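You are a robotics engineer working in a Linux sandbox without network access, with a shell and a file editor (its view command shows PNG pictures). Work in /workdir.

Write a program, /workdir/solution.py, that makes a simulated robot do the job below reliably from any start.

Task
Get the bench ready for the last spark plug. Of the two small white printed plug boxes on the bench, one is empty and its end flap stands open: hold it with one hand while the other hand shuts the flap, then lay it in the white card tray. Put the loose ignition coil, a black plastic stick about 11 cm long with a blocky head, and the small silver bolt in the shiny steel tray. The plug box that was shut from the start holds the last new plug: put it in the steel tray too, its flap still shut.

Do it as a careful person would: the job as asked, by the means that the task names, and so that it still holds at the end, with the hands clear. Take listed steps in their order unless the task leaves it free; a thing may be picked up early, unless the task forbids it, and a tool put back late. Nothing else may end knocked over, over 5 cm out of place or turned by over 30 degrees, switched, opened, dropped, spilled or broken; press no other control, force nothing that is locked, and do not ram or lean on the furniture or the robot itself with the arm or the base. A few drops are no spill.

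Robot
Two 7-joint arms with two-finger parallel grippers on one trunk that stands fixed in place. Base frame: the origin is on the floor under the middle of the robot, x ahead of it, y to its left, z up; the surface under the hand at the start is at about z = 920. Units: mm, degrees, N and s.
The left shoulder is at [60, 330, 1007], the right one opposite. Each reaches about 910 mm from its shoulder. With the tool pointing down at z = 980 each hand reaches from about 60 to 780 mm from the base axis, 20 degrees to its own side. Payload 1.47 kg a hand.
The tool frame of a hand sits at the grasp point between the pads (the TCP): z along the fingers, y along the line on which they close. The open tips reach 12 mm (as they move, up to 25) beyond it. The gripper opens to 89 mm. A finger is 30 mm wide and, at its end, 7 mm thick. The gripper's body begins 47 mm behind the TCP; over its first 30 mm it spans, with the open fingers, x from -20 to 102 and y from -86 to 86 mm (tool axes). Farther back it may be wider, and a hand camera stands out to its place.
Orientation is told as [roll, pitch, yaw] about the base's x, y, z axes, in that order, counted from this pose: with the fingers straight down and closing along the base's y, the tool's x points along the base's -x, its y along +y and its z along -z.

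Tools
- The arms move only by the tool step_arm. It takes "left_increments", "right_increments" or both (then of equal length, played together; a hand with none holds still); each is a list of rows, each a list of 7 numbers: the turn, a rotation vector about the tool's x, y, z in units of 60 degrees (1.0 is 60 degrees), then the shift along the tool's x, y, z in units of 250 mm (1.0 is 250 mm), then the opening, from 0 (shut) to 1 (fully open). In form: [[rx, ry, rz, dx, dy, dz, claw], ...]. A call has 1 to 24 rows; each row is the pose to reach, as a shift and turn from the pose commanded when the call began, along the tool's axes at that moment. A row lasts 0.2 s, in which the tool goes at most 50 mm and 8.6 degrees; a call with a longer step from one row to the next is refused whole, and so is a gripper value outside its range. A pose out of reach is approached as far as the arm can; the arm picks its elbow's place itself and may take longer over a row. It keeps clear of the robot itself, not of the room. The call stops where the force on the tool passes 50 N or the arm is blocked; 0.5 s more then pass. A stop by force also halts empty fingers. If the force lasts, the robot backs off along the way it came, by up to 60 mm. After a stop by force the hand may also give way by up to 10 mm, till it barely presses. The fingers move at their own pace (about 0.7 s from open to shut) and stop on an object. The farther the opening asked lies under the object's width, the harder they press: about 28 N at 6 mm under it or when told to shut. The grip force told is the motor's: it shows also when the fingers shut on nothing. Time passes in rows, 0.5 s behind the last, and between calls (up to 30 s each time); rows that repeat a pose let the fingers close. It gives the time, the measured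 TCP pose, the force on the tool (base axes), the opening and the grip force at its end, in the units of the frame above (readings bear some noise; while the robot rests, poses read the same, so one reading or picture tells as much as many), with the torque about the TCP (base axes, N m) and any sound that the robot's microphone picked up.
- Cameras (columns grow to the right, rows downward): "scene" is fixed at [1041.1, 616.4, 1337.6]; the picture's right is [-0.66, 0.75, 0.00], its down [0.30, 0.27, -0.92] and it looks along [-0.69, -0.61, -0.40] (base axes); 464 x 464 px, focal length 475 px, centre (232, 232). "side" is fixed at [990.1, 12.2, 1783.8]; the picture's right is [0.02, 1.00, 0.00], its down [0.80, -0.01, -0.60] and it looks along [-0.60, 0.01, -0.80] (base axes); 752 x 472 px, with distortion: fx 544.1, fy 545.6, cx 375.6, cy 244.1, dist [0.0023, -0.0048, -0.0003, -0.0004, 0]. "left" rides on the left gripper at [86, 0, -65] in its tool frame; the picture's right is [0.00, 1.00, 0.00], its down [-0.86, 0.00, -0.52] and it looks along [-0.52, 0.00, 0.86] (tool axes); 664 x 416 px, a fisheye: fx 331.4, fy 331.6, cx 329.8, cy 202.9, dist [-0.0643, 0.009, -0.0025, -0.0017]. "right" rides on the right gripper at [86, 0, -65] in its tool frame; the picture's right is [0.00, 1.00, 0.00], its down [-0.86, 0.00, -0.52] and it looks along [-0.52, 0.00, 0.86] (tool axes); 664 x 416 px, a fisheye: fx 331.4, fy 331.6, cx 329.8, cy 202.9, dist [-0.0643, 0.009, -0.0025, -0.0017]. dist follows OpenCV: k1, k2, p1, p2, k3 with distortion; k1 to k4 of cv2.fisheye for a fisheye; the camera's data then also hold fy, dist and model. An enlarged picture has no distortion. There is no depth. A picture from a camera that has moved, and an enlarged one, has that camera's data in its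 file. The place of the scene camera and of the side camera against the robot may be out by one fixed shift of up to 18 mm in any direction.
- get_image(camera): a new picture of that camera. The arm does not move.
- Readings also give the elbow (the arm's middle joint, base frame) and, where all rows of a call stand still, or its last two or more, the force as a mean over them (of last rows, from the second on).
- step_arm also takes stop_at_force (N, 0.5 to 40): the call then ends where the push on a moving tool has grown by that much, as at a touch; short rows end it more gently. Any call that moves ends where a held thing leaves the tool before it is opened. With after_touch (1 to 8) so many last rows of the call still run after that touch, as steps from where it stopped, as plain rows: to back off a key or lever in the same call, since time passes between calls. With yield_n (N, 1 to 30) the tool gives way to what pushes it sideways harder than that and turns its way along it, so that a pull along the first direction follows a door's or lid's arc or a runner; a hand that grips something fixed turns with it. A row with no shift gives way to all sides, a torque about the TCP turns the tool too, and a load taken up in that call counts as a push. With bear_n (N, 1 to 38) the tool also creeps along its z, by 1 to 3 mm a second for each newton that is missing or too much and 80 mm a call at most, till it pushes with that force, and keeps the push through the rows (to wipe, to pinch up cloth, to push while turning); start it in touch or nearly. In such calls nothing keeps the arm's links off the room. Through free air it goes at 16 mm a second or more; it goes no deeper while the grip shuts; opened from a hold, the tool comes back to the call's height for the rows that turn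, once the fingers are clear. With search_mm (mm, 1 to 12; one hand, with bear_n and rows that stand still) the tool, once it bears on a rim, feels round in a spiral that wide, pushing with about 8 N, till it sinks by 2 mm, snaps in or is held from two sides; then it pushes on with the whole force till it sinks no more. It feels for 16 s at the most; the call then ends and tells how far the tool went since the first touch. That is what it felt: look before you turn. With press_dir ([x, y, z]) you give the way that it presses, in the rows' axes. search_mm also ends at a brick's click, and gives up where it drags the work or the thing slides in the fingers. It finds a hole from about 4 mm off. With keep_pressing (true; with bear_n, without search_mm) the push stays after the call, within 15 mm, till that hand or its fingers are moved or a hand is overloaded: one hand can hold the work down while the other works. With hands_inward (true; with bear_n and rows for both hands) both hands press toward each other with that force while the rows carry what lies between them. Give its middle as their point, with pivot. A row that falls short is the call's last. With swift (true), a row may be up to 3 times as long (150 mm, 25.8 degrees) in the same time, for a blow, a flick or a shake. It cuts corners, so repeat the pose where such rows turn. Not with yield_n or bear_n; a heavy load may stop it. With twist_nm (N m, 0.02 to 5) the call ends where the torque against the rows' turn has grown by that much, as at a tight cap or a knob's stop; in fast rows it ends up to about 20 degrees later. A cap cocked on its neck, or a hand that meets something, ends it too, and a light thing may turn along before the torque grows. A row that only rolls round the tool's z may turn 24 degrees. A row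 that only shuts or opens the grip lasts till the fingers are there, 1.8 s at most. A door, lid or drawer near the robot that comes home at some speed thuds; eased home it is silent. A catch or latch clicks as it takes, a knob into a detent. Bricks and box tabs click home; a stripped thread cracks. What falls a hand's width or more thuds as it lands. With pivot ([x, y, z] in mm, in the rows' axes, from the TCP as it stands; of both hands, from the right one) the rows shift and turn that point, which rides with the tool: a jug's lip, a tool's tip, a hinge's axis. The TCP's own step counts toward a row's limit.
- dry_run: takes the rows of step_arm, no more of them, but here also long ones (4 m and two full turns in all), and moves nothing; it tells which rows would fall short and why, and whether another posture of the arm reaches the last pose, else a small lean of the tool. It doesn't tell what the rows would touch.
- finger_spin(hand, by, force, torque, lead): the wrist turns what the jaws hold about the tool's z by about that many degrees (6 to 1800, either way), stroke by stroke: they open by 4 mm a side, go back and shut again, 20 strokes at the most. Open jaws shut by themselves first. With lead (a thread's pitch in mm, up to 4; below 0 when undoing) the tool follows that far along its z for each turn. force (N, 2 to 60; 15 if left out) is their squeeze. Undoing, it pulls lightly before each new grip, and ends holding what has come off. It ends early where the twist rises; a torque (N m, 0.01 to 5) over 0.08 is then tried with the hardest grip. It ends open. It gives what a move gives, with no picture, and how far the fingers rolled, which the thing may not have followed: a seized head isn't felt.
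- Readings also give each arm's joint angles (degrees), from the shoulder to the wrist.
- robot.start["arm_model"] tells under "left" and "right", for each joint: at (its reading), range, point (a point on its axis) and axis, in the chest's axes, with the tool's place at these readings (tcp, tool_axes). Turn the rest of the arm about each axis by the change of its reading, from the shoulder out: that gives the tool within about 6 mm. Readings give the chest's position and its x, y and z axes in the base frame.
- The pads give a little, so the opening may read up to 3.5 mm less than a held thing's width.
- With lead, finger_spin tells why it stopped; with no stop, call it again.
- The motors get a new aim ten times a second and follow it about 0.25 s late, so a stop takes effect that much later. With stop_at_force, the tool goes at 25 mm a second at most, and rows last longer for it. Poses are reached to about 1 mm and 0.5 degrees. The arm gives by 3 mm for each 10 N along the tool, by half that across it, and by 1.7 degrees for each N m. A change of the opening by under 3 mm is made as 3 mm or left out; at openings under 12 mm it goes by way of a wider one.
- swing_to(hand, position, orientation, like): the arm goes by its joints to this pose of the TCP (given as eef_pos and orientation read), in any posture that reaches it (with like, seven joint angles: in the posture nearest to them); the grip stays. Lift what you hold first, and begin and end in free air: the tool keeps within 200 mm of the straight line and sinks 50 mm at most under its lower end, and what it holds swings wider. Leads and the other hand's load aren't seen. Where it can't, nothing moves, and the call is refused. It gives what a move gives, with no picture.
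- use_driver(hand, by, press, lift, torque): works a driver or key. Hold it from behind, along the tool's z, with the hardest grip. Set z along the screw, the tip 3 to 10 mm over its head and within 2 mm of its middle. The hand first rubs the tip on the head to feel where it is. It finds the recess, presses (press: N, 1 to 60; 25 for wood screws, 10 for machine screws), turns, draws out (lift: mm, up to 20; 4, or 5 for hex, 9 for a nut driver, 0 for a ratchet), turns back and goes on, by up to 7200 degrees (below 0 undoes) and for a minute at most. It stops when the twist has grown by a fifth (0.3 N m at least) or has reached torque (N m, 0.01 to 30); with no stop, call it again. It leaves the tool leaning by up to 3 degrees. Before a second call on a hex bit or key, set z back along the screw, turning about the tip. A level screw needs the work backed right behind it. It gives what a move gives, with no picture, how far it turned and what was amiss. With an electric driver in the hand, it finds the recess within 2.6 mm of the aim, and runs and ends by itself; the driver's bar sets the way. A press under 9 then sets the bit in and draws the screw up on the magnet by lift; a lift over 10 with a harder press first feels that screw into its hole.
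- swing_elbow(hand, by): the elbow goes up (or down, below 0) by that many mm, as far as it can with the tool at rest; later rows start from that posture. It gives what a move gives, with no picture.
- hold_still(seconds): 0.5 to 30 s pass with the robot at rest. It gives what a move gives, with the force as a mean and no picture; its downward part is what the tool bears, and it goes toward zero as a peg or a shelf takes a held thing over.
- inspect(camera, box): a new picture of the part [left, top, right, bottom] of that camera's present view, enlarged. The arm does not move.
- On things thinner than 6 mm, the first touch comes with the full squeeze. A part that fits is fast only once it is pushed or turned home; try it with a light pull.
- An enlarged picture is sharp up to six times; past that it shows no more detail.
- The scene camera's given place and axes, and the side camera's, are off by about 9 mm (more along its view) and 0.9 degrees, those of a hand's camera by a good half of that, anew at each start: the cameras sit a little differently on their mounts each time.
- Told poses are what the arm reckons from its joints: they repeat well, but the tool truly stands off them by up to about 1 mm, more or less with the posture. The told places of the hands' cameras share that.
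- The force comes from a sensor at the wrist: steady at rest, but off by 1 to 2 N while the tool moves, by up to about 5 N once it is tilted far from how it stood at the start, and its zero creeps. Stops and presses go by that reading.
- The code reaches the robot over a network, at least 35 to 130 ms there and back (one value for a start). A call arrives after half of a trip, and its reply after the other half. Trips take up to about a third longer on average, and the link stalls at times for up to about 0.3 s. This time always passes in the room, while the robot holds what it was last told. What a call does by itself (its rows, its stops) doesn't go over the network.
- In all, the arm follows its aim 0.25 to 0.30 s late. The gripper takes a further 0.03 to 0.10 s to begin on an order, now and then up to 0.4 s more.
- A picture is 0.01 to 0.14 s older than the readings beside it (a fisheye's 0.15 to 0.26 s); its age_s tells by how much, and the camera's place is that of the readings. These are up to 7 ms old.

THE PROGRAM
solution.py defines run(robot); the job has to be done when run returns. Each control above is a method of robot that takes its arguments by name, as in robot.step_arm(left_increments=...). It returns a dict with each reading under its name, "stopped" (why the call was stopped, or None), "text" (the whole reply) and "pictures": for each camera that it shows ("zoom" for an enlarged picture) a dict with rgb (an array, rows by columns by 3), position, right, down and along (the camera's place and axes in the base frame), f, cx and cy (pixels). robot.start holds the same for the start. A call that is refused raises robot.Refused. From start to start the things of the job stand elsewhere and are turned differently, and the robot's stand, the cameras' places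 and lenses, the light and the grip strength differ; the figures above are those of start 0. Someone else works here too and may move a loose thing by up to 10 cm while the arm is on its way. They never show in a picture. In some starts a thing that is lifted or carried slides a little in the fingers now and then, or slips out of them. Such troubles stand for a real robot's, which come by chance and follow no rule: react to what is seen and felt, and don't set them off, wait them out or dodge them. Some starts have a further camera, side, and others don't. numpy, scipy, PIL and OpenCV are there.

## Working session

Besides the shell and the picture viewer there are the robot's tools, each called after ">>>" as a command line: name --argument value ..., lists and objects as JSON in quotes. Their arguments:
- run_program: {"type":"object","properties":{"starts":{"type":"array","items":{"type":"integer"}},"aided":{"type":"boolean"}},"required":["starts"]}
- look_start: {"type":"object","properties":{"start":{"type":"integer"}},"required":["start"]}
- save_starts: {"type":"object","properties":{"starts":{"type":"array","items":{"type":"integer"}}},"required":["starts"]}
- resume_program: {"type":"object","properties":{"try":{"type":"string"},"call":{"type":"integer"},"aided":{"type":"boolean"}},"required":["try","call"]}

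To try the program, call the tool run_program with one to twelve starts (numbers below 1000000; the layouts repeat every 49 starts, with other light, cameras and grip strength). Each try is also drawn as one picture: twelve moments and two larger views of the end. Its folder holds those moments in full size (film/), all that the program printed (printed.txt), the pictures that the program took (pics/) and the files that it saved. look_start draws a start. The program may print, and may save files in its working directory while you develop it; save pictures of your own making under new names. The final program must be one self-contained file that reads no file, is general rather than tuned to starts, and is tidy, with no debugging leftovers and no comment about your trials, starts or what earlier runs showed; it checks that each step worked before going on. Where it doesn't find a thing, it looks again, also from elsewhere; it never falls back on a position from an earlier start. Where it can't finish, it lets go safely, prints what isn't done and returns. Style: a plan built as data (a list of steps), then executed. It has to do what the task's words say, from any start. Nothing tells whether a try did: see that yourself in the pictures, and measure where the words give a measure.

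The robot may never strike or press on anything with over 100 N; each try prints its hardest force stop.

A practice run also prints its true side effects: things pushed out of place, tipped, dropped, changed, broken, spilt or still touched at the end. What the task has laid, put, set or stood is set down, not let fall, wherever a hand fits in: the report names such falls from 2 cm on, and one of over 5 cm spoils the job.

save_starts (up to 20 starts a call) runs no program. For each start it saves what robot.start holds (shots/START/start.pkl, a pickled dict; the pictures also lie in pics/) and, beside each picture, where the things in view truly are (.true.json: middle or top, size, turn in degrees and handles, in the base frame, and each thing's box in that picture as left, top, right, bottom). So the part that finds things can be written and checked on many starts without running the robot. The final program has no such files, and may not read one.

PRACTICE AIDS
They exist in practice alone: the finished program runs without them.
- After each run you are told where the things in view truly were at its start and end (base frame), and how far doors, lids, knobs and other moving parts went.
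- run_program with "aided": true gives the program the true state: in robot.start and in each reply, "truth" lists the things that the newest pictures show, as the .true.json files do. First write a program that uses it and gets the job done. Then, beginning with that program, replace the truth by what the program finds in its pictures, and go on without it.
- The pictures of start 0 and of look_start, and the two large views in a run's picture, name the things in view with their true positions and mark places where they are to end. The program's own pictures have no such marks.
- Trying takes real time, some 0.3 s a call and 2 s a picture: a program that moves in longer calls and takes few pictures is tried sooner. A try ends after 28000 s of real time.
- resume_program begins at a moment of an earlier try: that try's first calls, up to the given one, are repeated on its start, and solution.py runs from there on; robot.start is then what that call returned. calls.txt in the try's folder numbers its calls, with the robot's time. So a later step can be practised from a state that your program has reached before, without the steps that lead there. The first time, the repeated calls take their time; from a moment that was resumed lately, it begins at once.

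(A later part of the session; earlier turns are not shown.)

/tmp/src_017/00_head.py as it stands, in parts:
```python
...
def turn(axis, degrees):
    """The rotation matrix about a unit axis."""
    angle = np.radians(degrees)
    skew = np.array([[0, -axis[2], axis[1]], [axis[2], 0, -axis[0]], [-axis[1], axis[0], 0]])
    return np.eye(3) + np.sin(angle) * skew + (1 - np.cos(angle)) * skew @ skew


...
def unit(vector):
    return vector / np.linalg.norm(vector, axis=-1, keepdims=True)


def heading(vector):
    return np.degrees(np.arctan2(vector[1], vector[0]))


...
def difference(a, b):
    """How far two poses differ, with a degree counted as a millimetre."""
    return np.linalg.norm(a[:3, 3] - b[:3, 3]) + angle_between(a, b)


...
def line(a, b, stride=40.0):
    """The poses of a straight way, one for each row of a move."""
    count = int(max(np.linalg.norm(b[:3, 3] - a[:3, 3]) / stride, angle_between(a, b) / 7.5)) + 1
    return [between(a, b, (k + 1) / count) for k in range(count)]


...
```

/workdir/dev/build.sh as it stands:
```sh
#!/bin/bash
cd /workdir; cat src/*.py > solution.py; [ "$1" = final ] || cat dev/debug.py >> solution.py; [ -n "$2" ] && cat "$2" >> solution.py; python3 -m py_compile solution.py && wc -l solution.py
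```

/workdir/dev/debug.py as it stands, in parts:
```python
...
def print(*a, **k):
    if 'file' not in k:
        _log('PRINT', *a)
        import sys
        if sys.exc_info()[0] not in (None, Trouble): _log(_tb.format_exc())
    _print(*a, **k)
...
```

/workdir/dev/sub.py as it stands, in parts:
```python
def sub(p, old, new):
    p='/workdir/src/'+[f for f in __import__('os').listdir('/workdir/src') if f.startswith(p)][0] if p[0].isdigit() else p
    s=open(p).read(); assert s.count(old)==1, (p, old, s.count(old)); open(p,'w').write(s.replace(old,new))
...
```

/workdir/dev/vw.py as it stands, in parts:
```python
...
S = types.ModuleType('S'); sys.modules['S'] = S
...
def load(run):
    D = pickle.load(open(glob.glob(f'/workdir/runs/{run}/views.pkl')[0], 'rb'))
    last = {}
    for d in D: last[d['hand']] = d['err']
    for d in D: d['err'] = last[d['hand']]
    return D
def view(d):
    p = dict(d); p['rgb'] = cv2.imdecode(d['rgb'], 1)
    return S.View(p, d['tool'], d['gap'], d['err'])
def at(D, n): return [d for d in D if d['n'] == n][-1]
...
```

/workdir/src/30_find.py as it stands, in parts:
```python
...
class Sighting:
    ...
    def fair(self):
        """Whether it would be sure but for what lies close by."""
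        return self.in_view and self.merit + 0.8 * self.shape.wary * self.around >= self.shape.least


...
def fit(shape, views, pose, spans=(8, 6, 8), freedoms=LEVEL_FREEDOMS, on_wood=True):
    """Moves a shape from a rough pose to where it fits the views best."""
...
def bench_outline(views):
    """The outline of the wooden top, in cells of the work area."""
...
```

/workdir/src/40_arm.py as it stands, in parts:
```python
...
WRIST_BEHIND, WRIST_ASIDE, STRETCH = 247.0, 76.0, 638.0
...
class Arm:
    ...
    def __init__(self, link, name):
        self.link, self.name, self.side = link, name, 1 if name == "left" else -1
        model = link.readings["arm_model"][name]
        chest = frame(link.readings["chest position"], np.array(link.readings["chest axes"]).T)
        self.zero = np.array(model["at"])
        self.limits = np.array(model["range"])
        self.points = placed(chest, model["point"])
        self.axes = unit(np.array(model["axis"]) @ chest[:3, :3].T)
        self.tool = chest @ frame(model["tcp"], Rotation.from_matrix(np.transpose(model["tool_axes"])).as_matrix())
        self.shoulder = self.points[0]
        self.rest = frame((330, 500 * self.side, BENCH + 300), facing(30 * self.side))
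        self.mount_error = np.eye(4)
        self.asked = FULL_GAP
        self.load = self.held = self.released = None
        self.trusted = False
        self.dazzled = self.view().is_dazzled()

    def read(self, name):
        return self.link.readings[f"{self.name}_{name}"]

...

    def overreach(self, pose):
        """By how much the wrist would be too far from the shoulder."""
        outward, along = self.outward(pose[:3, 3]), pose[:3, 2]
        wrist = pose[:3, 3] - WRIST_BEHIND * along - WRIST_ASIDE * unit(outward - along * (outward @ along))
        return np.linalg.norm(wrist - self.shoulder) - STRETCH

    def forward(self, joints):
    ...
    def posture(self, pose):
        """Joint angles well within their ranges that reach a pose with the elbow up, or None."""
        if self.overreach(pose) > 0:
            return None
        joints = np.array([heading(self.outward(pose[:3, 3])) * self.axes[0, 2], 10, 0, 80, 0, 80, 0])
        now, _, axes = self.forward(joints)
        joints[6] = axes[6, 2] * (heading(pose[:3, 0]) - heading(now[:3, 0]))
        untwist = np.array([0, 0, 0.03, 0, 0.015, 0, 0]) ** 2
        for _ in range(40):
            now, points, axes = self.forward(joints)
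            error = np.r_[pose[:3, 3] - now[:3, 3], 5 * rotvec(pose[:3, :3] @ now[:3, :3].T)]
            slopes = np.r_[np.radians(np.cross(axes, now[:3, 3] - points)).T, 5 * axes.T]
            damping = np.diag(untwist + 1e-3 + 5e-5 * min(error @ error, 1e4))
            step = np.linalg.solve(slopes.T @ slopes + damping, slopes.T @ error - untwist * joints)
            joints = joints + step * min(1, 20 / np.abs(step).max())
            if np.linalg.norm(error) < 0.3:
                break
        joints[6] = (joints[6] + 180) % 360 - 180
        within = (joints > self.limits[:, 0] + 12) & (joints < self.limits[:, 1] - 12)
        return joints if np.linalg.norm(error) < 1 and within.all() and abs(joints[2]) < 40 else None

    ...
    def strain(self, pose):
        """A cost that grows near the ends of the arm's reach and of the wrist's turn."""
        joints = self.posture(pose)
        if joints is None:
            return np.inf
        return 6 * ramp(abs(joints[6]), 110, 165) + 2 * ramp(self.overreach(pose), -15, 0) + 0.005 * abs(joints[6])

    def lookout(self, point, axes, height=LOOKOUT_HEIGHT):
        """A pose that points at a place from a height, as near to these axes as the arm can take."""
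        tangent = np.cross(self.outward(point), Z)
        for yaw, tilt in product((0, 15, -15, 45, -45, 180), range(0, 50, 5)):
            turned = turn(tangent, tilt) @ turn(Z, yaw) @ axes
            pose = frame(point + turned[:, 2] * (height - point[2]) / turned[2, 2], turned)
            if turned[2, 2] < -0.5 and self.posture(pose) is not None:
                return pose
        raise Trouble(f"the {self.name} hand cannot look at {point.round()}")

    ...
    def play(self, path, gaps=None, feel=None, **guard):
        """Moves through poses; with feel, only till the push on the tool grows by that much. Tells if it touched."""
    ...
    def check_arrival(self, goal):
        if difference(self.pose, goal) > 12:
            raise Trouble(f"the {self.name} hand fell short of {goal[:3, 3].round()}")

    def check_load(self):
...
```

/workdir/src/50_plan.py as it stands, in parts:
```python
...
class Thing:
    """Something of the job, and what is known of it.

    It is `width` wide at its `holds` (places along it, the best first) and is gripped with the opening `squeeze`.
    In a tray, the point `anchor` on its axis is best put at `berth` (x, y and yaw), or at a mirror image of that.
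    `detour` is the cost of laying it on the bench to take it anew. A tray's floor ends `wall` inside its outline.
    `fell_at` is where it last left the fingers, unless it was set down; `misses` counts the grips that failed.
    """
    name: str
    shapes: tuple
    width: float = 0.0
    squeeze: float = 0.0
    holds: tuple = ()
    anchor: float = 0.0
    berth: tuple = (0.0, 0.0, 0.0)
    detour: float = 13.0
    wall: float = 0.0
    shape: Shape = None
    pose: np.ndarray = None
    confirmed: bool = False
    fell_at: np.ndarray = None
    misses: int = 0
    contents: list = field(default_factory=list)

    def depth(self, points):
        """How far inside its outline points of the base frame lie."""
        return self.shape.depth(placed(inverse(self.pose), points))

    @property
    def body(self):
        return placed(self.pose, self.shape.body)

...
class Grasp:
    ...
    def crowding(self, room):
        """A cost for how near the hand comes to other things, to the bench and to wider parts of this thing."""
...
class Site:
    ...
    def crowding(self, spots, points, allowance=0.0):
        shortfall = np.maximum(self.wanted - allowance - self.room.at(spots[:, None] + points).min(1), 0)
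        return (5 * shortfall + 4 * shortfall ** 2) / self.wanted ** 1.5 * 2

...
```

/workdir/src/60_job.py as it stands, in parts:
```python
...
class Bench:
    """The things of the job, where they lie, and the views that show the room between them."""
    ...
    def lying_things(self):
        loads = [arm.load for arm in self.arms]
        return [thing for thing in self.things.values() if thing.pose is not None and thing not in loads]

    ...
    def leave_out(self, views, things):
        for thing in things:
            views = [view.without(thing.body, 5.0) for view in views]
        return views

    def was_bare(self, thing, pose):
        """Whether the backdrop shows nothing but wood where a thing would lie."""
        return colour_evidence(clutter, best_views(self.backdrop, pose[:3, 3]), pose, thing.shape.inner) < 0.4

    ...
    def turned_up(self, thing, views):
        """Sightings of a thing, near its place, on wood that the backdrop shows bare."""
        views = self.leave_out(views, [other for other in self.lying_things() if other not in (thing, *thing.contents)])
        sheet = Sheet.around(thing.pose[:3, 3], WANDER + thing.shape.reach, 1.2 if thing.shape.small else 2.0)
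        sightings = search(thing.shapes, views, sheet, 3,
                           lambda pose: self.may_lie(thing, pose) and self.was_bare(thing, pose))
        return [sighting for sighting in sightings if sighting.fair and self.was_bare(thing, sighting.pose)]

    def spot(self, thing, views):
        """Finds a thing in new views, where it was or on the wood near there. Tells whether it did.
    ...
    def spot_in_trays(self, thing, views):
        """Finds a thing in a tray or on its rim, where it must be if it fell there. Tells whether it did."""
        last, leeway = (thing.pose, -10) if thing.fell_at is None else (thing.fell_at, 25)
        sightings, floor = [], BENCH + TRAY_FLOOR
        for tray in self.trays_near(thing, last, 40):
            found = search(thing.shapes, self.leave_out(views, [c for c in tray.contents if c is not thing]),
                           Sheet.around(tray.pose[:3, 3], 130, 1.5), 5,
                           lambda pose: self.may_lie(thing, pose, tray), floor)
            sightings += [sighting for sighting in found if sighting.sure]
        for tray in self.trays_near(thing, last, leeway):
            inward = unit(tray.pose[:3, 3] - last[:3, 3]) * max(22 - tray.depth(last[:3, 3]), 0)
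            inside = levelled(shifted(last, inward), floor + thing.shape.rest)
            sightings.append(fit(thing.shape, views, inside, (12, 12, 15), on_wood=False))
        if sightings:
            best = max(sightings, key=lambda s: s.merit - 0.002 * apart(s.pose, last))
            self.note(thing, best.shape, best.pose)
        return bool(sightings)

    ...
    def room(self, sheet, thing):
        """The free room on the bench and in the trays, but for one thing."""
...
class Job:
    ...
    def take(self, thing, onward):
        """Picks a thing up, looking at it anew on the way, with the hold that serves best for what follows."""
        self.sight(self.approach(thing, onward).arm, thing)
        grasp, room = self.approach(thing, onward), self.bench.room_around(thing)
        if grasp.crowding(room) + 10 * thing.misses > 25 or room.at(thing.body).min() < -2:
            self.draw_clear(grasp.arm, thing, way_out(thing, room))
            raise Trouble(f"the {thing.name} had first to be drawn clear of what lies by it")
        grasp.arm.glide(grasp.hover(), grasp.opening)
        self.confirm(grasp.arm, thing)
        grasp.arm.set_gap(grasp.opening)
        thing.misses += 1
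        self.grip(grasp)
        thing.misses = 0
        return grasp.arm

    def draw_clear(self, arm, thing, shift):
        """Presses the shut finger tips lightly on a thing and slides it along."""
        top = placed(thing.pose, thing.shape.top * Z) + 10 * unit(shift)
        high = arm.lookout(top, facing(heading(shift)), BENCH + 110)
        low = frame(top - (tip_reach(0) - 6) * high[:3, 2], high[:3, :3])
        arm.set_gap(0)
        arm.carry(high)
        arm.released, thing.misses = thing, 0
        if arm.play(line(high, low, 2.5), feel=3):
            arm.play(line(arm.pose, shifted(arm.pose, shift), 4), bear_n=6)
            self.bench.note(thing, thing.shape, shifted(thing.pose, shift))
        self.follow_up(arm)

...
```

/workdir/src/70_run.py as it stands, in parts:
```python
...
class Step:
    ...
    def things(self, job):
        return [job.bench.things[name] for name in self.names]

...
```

View /tmp/m.png

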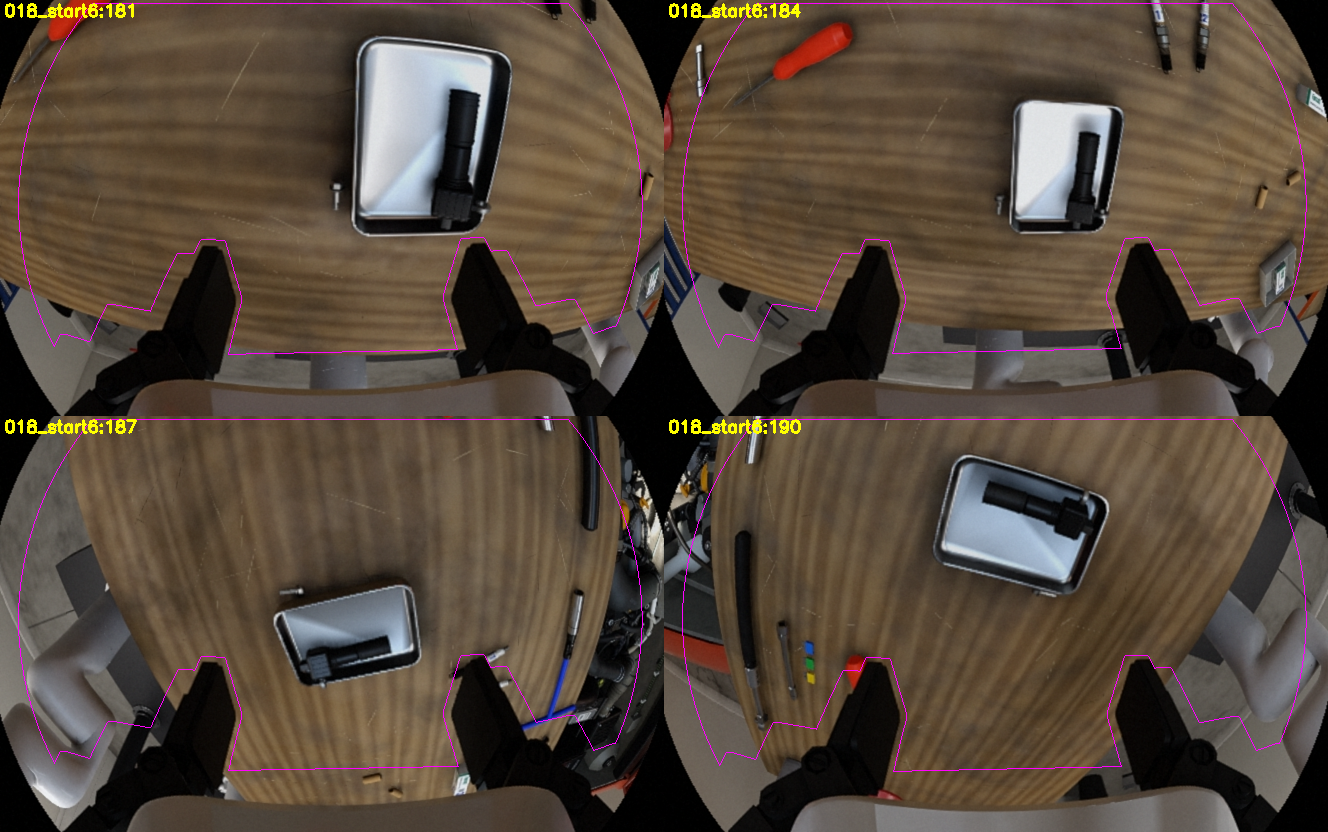

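```bash
cd /workdir; cat dev/ident.py | head -40; cat > dev/beside.py <<'EOF'
import sys; sys.path.insert(0,'/workdir/dev')
from vw import *
def bench_for(D, n):
    class A: pass
    arms=[]
    for s in (-1,1):
        a=A(); a.shoulder=np.array([60,330*s,1007.]); a.load=None; arms.append(a)
    b=S.Bench(arms)
    sv=[view(d) for d in D if d['tag']=='look over the bench' and d['n']>0]
    first=[d for d in D if d['tag']!='look over the bench' and d['n']>0][0]
    def setk(d):
        for name,(pose,k,op) in d['known'].items():
            t=b.things[name]; t.pose=pose; t.shape=S.OPEN_BOX if op else (S.SHUT_BOX if 'box' in name else t.shapes[k]); t.confirmed=True
    setk(first); b.outline=S.bench_outline(sv); b.backdrop=b.leave_out(sv,b.lying_things())
    return b,setk
if __name__=='__main__':
    run=sys.argv[1]; D=load(run); ns=[int(x) for x in sys.argv[2].split(',')]
    b,setk=bench_for(D,ns[0]); t=b.things['bolt']
    def show(g): return f"M{g.merit:.2f} e{g.edges:.2f} in{g.inner:.2f} ar{g.around:.2f} seen{g.seen:.2f} {g.pose[:3,3]} h{S.heading(g.pose[:3,0]):.0f} fair {g.fair} bare {b.was_bare(t,g.pose)}"
    _s=S.search
    def srch(*a,**k):
        r=_s(*a,**k)
        for g in r: print('    ',show(g))
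        return r
    S.search=srch
    for group in [[n] for n in ns]+[ns[1:]]:
        setk(at(D,min(d['n'] for d in D if d['n']>group[-1]) if False else group[-1]))
        print(group, at(D,group[-1])['truth']['coil bolt']['centre'])
        r=b.turned_up(t,[view(at(D,n)) for n in group]); print('  ->',len(r))
EOF
python3 dev/beside.py 018_start6 181,184,187,190; dev/L 018_start14 0 999 | grep -E "bolt" | cut -c1-190 | head -30
```

```text
"""offline: run the survey identification on the views of earlier runs"""
import sys,os,time; sys.path.insert(0,'/workdir/dev')
from vw import *
from multiprocessing import Pool
TN = {'empty box': 'number 1 plug box', 'full box': 'number 3 plug box', 'coil': 'ignition coil', 'bolt': 'coil bolt', 'card tray': 'white card tray', 'steel tray': 'steel parts tray'}
def one(run):
    cv2.setNumThreads(1)
    D=load(run); ds=[d for d in D if d['n']>0 and d['tag']=='look over the bench']; vs=[view(d) for d in ds]
    class R: start=pickle.load(open('/workdir/shots/0/start.pkl','rb'))
    L=S.Link(R); B=S.Bench([S.Arm(L,n) for n in S.HANDS]); log=[]; f=S.search
    def g(*a,**k): r=f(*a,**k); log.append(r); return r
    S.search=g; t=time.process_time(); B.take_survey(vs); S.search=f; T=ds[-1]['truth']; out=f'{run} {time.process_time()-t:.0f}s'
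    for (n,th),r in zip(B.things.items(),log):
        c=np.array(T[TN[n]]['centre'][:2]); e=np.linalg.norm(th.pose[:2,3]-c) if th.pose is not None else 999
        tr=[s.merit for s in r if np.linalg.norm(s.pose[:2,3]-c)<16]; fa=[s.merit for s in r if np.linalg.norm(s.pose[:2,3]-c)>=16]
        out+=f" | {n[:5]} {'BAD' if e>14 else ''}{max(tr,default=0):.2f}/{max(fa,default=0):.2f}"
    room=S.Room.seen(vs,S.WORK_AREA); rgb=np.zeros((661,440,3),np.uint8); rgb[room.distances<0]=255
    return out,rgb[100:560,40:400]
if __name__=='__main__':
    runs=sorted(r for a in sys.argv[1:] for r in os.listdir('/workdir/runs') if r.startswith(a))
    res=Pool(os.cpu_count()).map(one,runs)
    for o,_ in res: print(o)
    mont([r[1] for r in res],7,'/tmp/m.png',.7)
[181] [430.0, 361.0, 925.0]
     M0.27 e0.72 in1.00 ar0.37 seen0.56 [427.53 358.67 924.5 ] h180 fair False bare True
     M0.20 e0.53 in0.87 ar0.22 seen0.56 [436.47 359.81 924.5 ] h172 fair False bare True
  -> 0
[184] [430.0, 361.0, 925.0]
     M0.46 e0.71 in1.00 ar0.21 seen0.56 [428.27 359.51 924.5 ] h178 fair False bare True
  -> 0
[187] [430.0, 361.0, 925.0]
     M0.29 e0.73 in0.63 ar0.21 seen0.39 [429.62 359.65 924.5 ] h4 fair False bare True
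     M-0.23 e0.14 in0.99 ar0.30 seen0.44 [568.34 311.95 924.5 ] h94 fair False bare True
  -> 0
[190] [430.0, 361.0, 925.0]
     M-0.19 e0.14 in0.94 ar0.25 seen0.42 [565.57 309.83 924.5 ] h98 fair False bare False
  -> 0
[184, 187, 190] [430.0, 361.0, 925.0]
     M0.36 e0.72 in0.75 ar0.19 seen0.40 [428.43 359.38 924.5 ] h176 fair False bare True
  -> 0
[ 32  49.8] identify bolt M0.63* e0.65 m0.00 in1.00 ar0.02 seen1.00 (355.3,154.4,924.5 h33) true [355, 153, 925] y-90.0 t81 [[0.63, 0.39, 0.25, -0.07, -0.26]] 2.4s
[159 310.7] ===== put the bolt in the steel tray
[159 310.7] grasp bolt left along -4 flip 180 lean 0 roll 0 skew 0 open 28 crowd 0.0 onward 1.4 0.5s
[162 317.5] spot bolt M0.55* e0.60 m0.00 in0.98 ar0.04 seen1.00 (355.6,154.2,924.5 h34) true [355, 153, 925] y-90.0 t81 [[0.55]]  0.5s
[162 317.5] grasp bolt left along -4 flip 180 lean 0 roll 0 skew 0 open 28 crowd 0.0 onward 1.4 0.5s
[165 321.2] spot bolt M0.54* e0.63 m0.00 in0.87 ar0.02 seen1.00 (355,153.9,924.5 h33) true [355, 153, 925] y-90.0 t81 [[0.54, 0.06, -0.09]]  0.5s
[176 341.8] INJECT bolt beside (431.3,302.4,932.0 h-113)
[176 341.8] PRINT Trying to put the bolt in the steel tray: the bolt is not between the fingers.
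[176 341.8] ===== put the bolt in the steel tray
[180 345.5] spot bolt NOT SEEN true [452, 342, 925] y138.0 t82 [[0.22, -0.49]]  0.5s
[183 349.6] spot bolt NOT SEEN true [452, 342, 925] y138.0 t82 [[]]  0.4s
[186 353.7] spot bolt NOT SEEN true [452, 342, 925] y138.0 t82 [[]]  0.4s
[189 359] spot bolt NOT SEEN true [452, 342, 925] y138.0 t82 [[]]  0.5s
[189 359] spot bolt NOT SEEN true [452, 342, 925] y138.0 t82 [[-0.17]]  0.6s
[189 359] INTRAY bolt M0.11  e0.35 m0.00 in1.00 ar0.21 seen1.00 (452.5,308.9,928.0 h-128) true [452, 342, 925] y138.0 t82 [[]] 0.2s
[223 426.9] spot steel tray M0.79* e0.83 m0.00 in1.00 ar0.23 seen0.66 (490.3,279.5,920.0 h68) true [490, 278, 932] y67.0 t0 [[0.79]] ['coil', 'bolt'] 0.3s
[231 436.2] spot steel tray M0.78* e0.84 m0.00 in0.98 ar0.25 seen1.00 (490,279.4,920.0 h67) true [490, 278, 932] y67.0 t0 [[0.77]] ['coil', 'bolt'] 0.3s
[234 440.5] spot steel tray M0.76* e0.78 m0.00 in0.99 ar0.06 seen1.00 (493.6,279.9,920.0 h68) true [490, 278, 932] y67.0 t0 [[0.75]] ['coil', 'bolt'] 0.3s
[237 444.5] spot steel tray M0.75* e0.76 m0.00 in1.00 ar0.06 seen1.00 (490.9,281.1,920.0 h67) true [490, 278, 932] y67.0 t0 [[0.75]] ['coil', 'bolt'] 0.3s
[240 449.8] spot steel tray M0.76* e0.77 m0.00 in0.99 ar0.05 seen1.00 (489.8,276.5,920.0 h67) true [490, 278, 932] y67.0 t0 [[0.76]] ['coil', 'bolt'] 0.3s
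[243 463.7] spot steel tray M0.81* e0.85 m0.00 in0.99 ar0.18 seen0.59 (489.4,279.3,920.0 h67) true [490, 278, 932] y67.0 t0 [[0.81]] ['coil', 'bolt'] 0.3s
[246 467.8] spot steel tray M0.77* e0.78 m0.00 in0.99 ar0.04 seen1.00 (492.8,277.5,920.0 h67) true [490, 278, 932] y67.0 t0 [[0.76]] ['coil', 'bolt'] 0.3s
[249 471.8] spot steel tray M0.77* e0.78 m0.00 in1.00 ar0.06 seen1.00 (491,281.1,920.0 h67) true [490, 278, 932] y67.0 t0 [[0.74]] ['coil', 'bolt'] 0.3s
[252 477.2] spot steel tray M0.76* e0.78 m0.00 in0.99 ar0.07 seen1.00 (489.7,276.4,920.0 h67) true [490, 278, 932] y67.0 t0 [[0.76]] ['coil', 'bolt'] 0.3s
[261 506.7] spot steel tray M0.81* e0.82 m0.00 in1.00 ar0.02 seen1.00 (487.3,279.8,920.0 h67) true [490, 278, 932] y67.0 t0 [[0.81]] ['coil', 'bolt', 'full box'] 0.3s
[264 510.6] spot steel tray M0.79* e0.82 m0.00 in1.00 ar0.16 seen1.00 (489.8,279.4,920.0 h67) true [490, 278, 932] y67.0 t0 [[0.79]] ['coil', 'bolt', 'full box'] 0.3s
[264 510.6] spot bolt M-0.08  e0.34 m0.00 in1.00 ar0.35 seen1.00 (452.8,311.2,928.0 h-128) true [452, 342, 925] y138.0 t82 [[-0.4]]  0.5s
[272 529] spot steel tray M0.80* e0.82 m0.00 in1.00 ar0.11 seen1.00 (489.9,279.1,920.0 h67) true [490, 278, 932] y67.0 t0 [[0.79]] ['bolt', 'full box'] 0.4s
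[275 533.2] spot steel tray M0.74* e0.74 m0.00 in1.00 ar0.02 seen1.00 (490.6,278.6,920.0 h67) true [490, 278, 932] y67.0 t0 [[-0.02]] ['bolt', 'full box'] 0.3s
[278 537.2] spot steel tray M0.75* e0.77 m0.00 in1.00 ar0.07 seen1.00 (491.1,281.3,920.0 h67) true [490, 278, 932] y67.0 t0 [[0.74]] ['bolt', 'full box'] 0.3s
```

```bash
cd /workdir; python3 dev/vw.py 2 018_start14:180,183,186,189; python3 dev/beside.py 018_start14 180,183,186,189
```

```text
[180] [452.0, 342.0, 925.0]
     M0.22 e0.64 in0.75 ar0.24 seen0.31 [452.62 343.02 924.5 ] h60 fair False bare True
     M-0.54 e0.09 in0.55 ar0.34 seen0.28 [496.05 361.93 924.5 ] h164 fair False bare True
  -> 0
[183] [452.0, 342.0, 925.0]
  -> 0
[186] [452.0, 342.0, 925.0]
     M0.43 e0.70 in0.99 ar0.22 seen0.36 [452.25 343.14 924.5 ] h59 fair False bare True
     M-0.46 e0.17 in0.27 ar0.23 seen0.36 [497.97 362.36 924.5 ] h-6 fair False bare True
  -> 0
[189] [452.0, 342.0, 925.0]
  -> 0
[183, 186, 189] [452.0, 342.0, 925.0]
  -> 0
```

View /tmp/m.png

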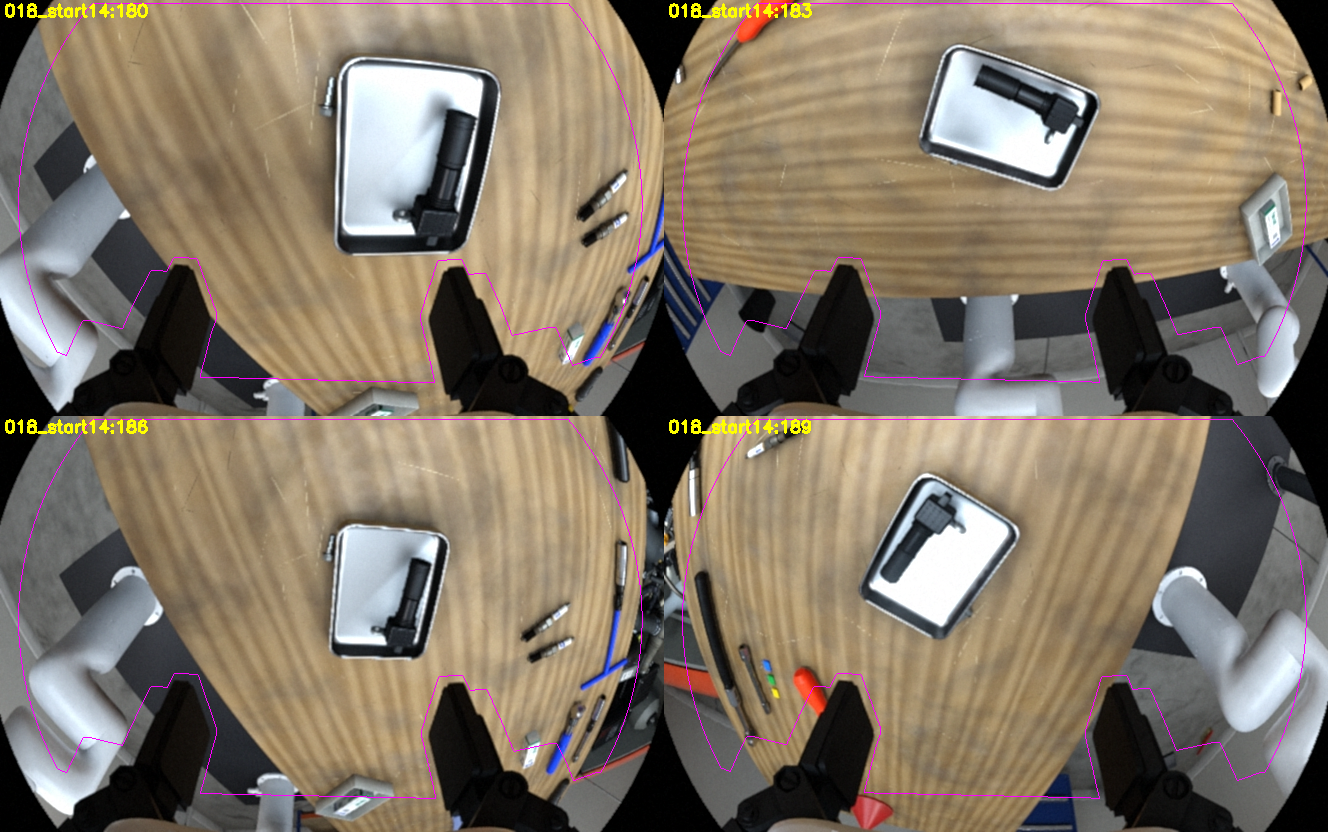

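```bash
cd /workdir; cat dev/sub.py; cp -r src /tmp/src_018; python3 - <<'EOF'
exec(open('dev/sub.py').read())
sub('30','''        """Whether it would be sure but for what lies close by."""
        return self.in_view and self.merit + 0.8 * self.shape.wary * self.around >= self.shape.least
''','''        """Whether it would be sure but for what lies close by or hides part of it."""
        return self.seen > 0.3 and self.merit + 0.8 * self.shape.wary * self.around >= self.shape.least
''')
sub('60','''        return [sighting for sighting in sightings if sighting.fair and self.was_bare(thing, sighting.pose)]
''','''        return [sighting for sighting in sightings if sighting.fair and self.was_bare(thing, sighting.pose)
                and (sighting.in_view or thing.fell_at is not None)]
''')
sub('60','''            sightings.append(fit(thing.shape, views, inside, (12, 12, 15), on_wood=False))
        if sightings:
''','''            sighting = fit(thing.shape, views, inside, (12, 12, 15), on_wood=False)
            sightings += [sighting] * bool(thing.shape.small or sighting.merit > 0)
        if sightings:
''')
sub('60','''        if grasp.crowding(room) + 10 * thing.misses > 25 or room.at(thing.body).min() < -2:
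''','''        if thing.draws < 3 and (grasp.crowding(room) + 10 * thing.misses > 25 or room.at(thing.body).min() < -2):
''')
sub('60','''        arm.released, thing.misses = thing, 0
        if arm.play(line(high, low, 2.5), feel=3):
''','''        arm.released, thing.misses, thing.draws = thing, 0, thing.draws + 1
        touched = arm.play(line(high, low, 2.5), feel=3)
        if touched and not (thing.shape.small and arm.pose[2, 3] > low[2, 3] + 13):
''')
sub('60','''        """Presses the shut finger tips lightly on a thing and slides it along."""''','''        """Presses the shut finger tips lightly on a thing and slides it along, unless they have met a rim instead."""''')
sub('50','''    `fell_at` is where it last left the fingers, unless it was set down; `misses` counts the grips that failed.
''','''    `fell_at` is where it last left the fingers, unless it was set down. `misses` counts the grips that failed,
    `draws` the times that it was drawn clear of something.
''')
sub('50','''    misses: int = 0
''','''    misses: int = 0
    draws: int = 0
''')
sub('40','''        self.trusted = False
        self.dazzled''','''        self.trusted, self.unreached = False, []
        self.dazzled''')
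sub('40','''        """Joint angles well within their ranges that reach a pose with the elbow up, or None."""
        if self.overreach(pose) > 0:
            return None
''','''        """Joint angles well within their ranges that reach a pose with the elbow up, or None."""
        other_shoulder = self.shoulder * (1, -1, 1)
        if self.overreach(pose) > 0 or np.linalg.norm((self.wrist(pose) - other_shoulder)[:2]) < 230:
            return None
''')
sub('40','''    def overreach(self, pose):
        """By how much the wrist would be too far from the shoulder."""
        outward, along = self.outward(pose[:3, 3]), pose[:3, 2]
        wrist = pose[:3, 3] - WRIST_BEHIND * along - WRIST_ASIDE * unit(outward - along * (outward @ along))
        return np.linalg.norm(wrist - self.shoulder) - STRETCH
''','''    def wrist(self, pose):
        outward, along = self.outward(pose[:3, 3]), pose[:3, 2]
        return pose[:3, 3] - WRIST_BEHIND * along - WRIST_ASIDE * unit(outward - along * (outward @ along))

    def overreach(self, pose):
        """By how much the wrist would be too far from the shoulder."""
        return np.linalg.norm(self.wrist(pose) - self.shoulder) - STRETCH
''')
sub('40','''        """A cost that grows near the ends of the arm's reach and of the wrist's turn."""
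        joints = self.posture(pose)
        if joints is None:
''','''        """A cost that grows near the ends of the arm's reach and of the wrist's turn; endless where it fell short."""
        joints = self.posture(pose)
        if joints is None or any(difference(pose, goal) < 40 for goal in self.unreached):
''')
sub('40','''            if turned[2, 2] < -0.5 and self.posture(pose) is not None:
''','''            if turned[2, 2] < -0.5 and self.strain(pose) < np.inf:
''')
sub('40','''        if difference(self.pose, goal) > 12:
            raise''','''        if difference(self.pose, goal) > 12:
            self.unreached.append(goal)
            raise''')
EOF
python3 dev/beside.py 018_start14 180,183,186,189 | grep -e '->' ; dev/build.sh
```

```text
def sub(p, old, new):
    p='/workdir/src/'+[f for f in __import__('os').listdir('/workdir/src') if f.startswith(p)][0] if p[0].isdigit() else p
    s=open(p).read(); assert s.count(old)==1, (p, old, s.count(old)); open(p,'w').write(s.replace(old,new))
def part(p, a, b):
    p='/workdir/src/'+[f for f in __import__('os').listdir('/workdir/src') if f.startswith(p)][0] if p[0].isdigit() else p
    s=open(p).read(); i=s.index(a); return s[i:s.index(b,i)] if b else s[i:]
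  -> 0
  -> 0
  -> 0
  -> 0
  -> 0
1860 solution.py
```

```bash
cd /workdir; sed -i "s/b,setk=bench_for(D,ns\[0\]); t=b.things\['bolt'\]/b,setk=bench_for(D,ns[0]); t=b.things['bolt']; t.fell_at=np.eye(4)/" dev/beside.py; python3 dev/beside.py 018_start14 180,183,186,189 | grep -e '->'; python3 dev/beside.py 018_start6 181,184,187,190 | grep -e '->'
```

```text
  -> 1
  -> 0
  -> 1
  -> 0
  -> 0
  -> 1
  -> 1
  -> 1
  -> 0
  -> 1
```

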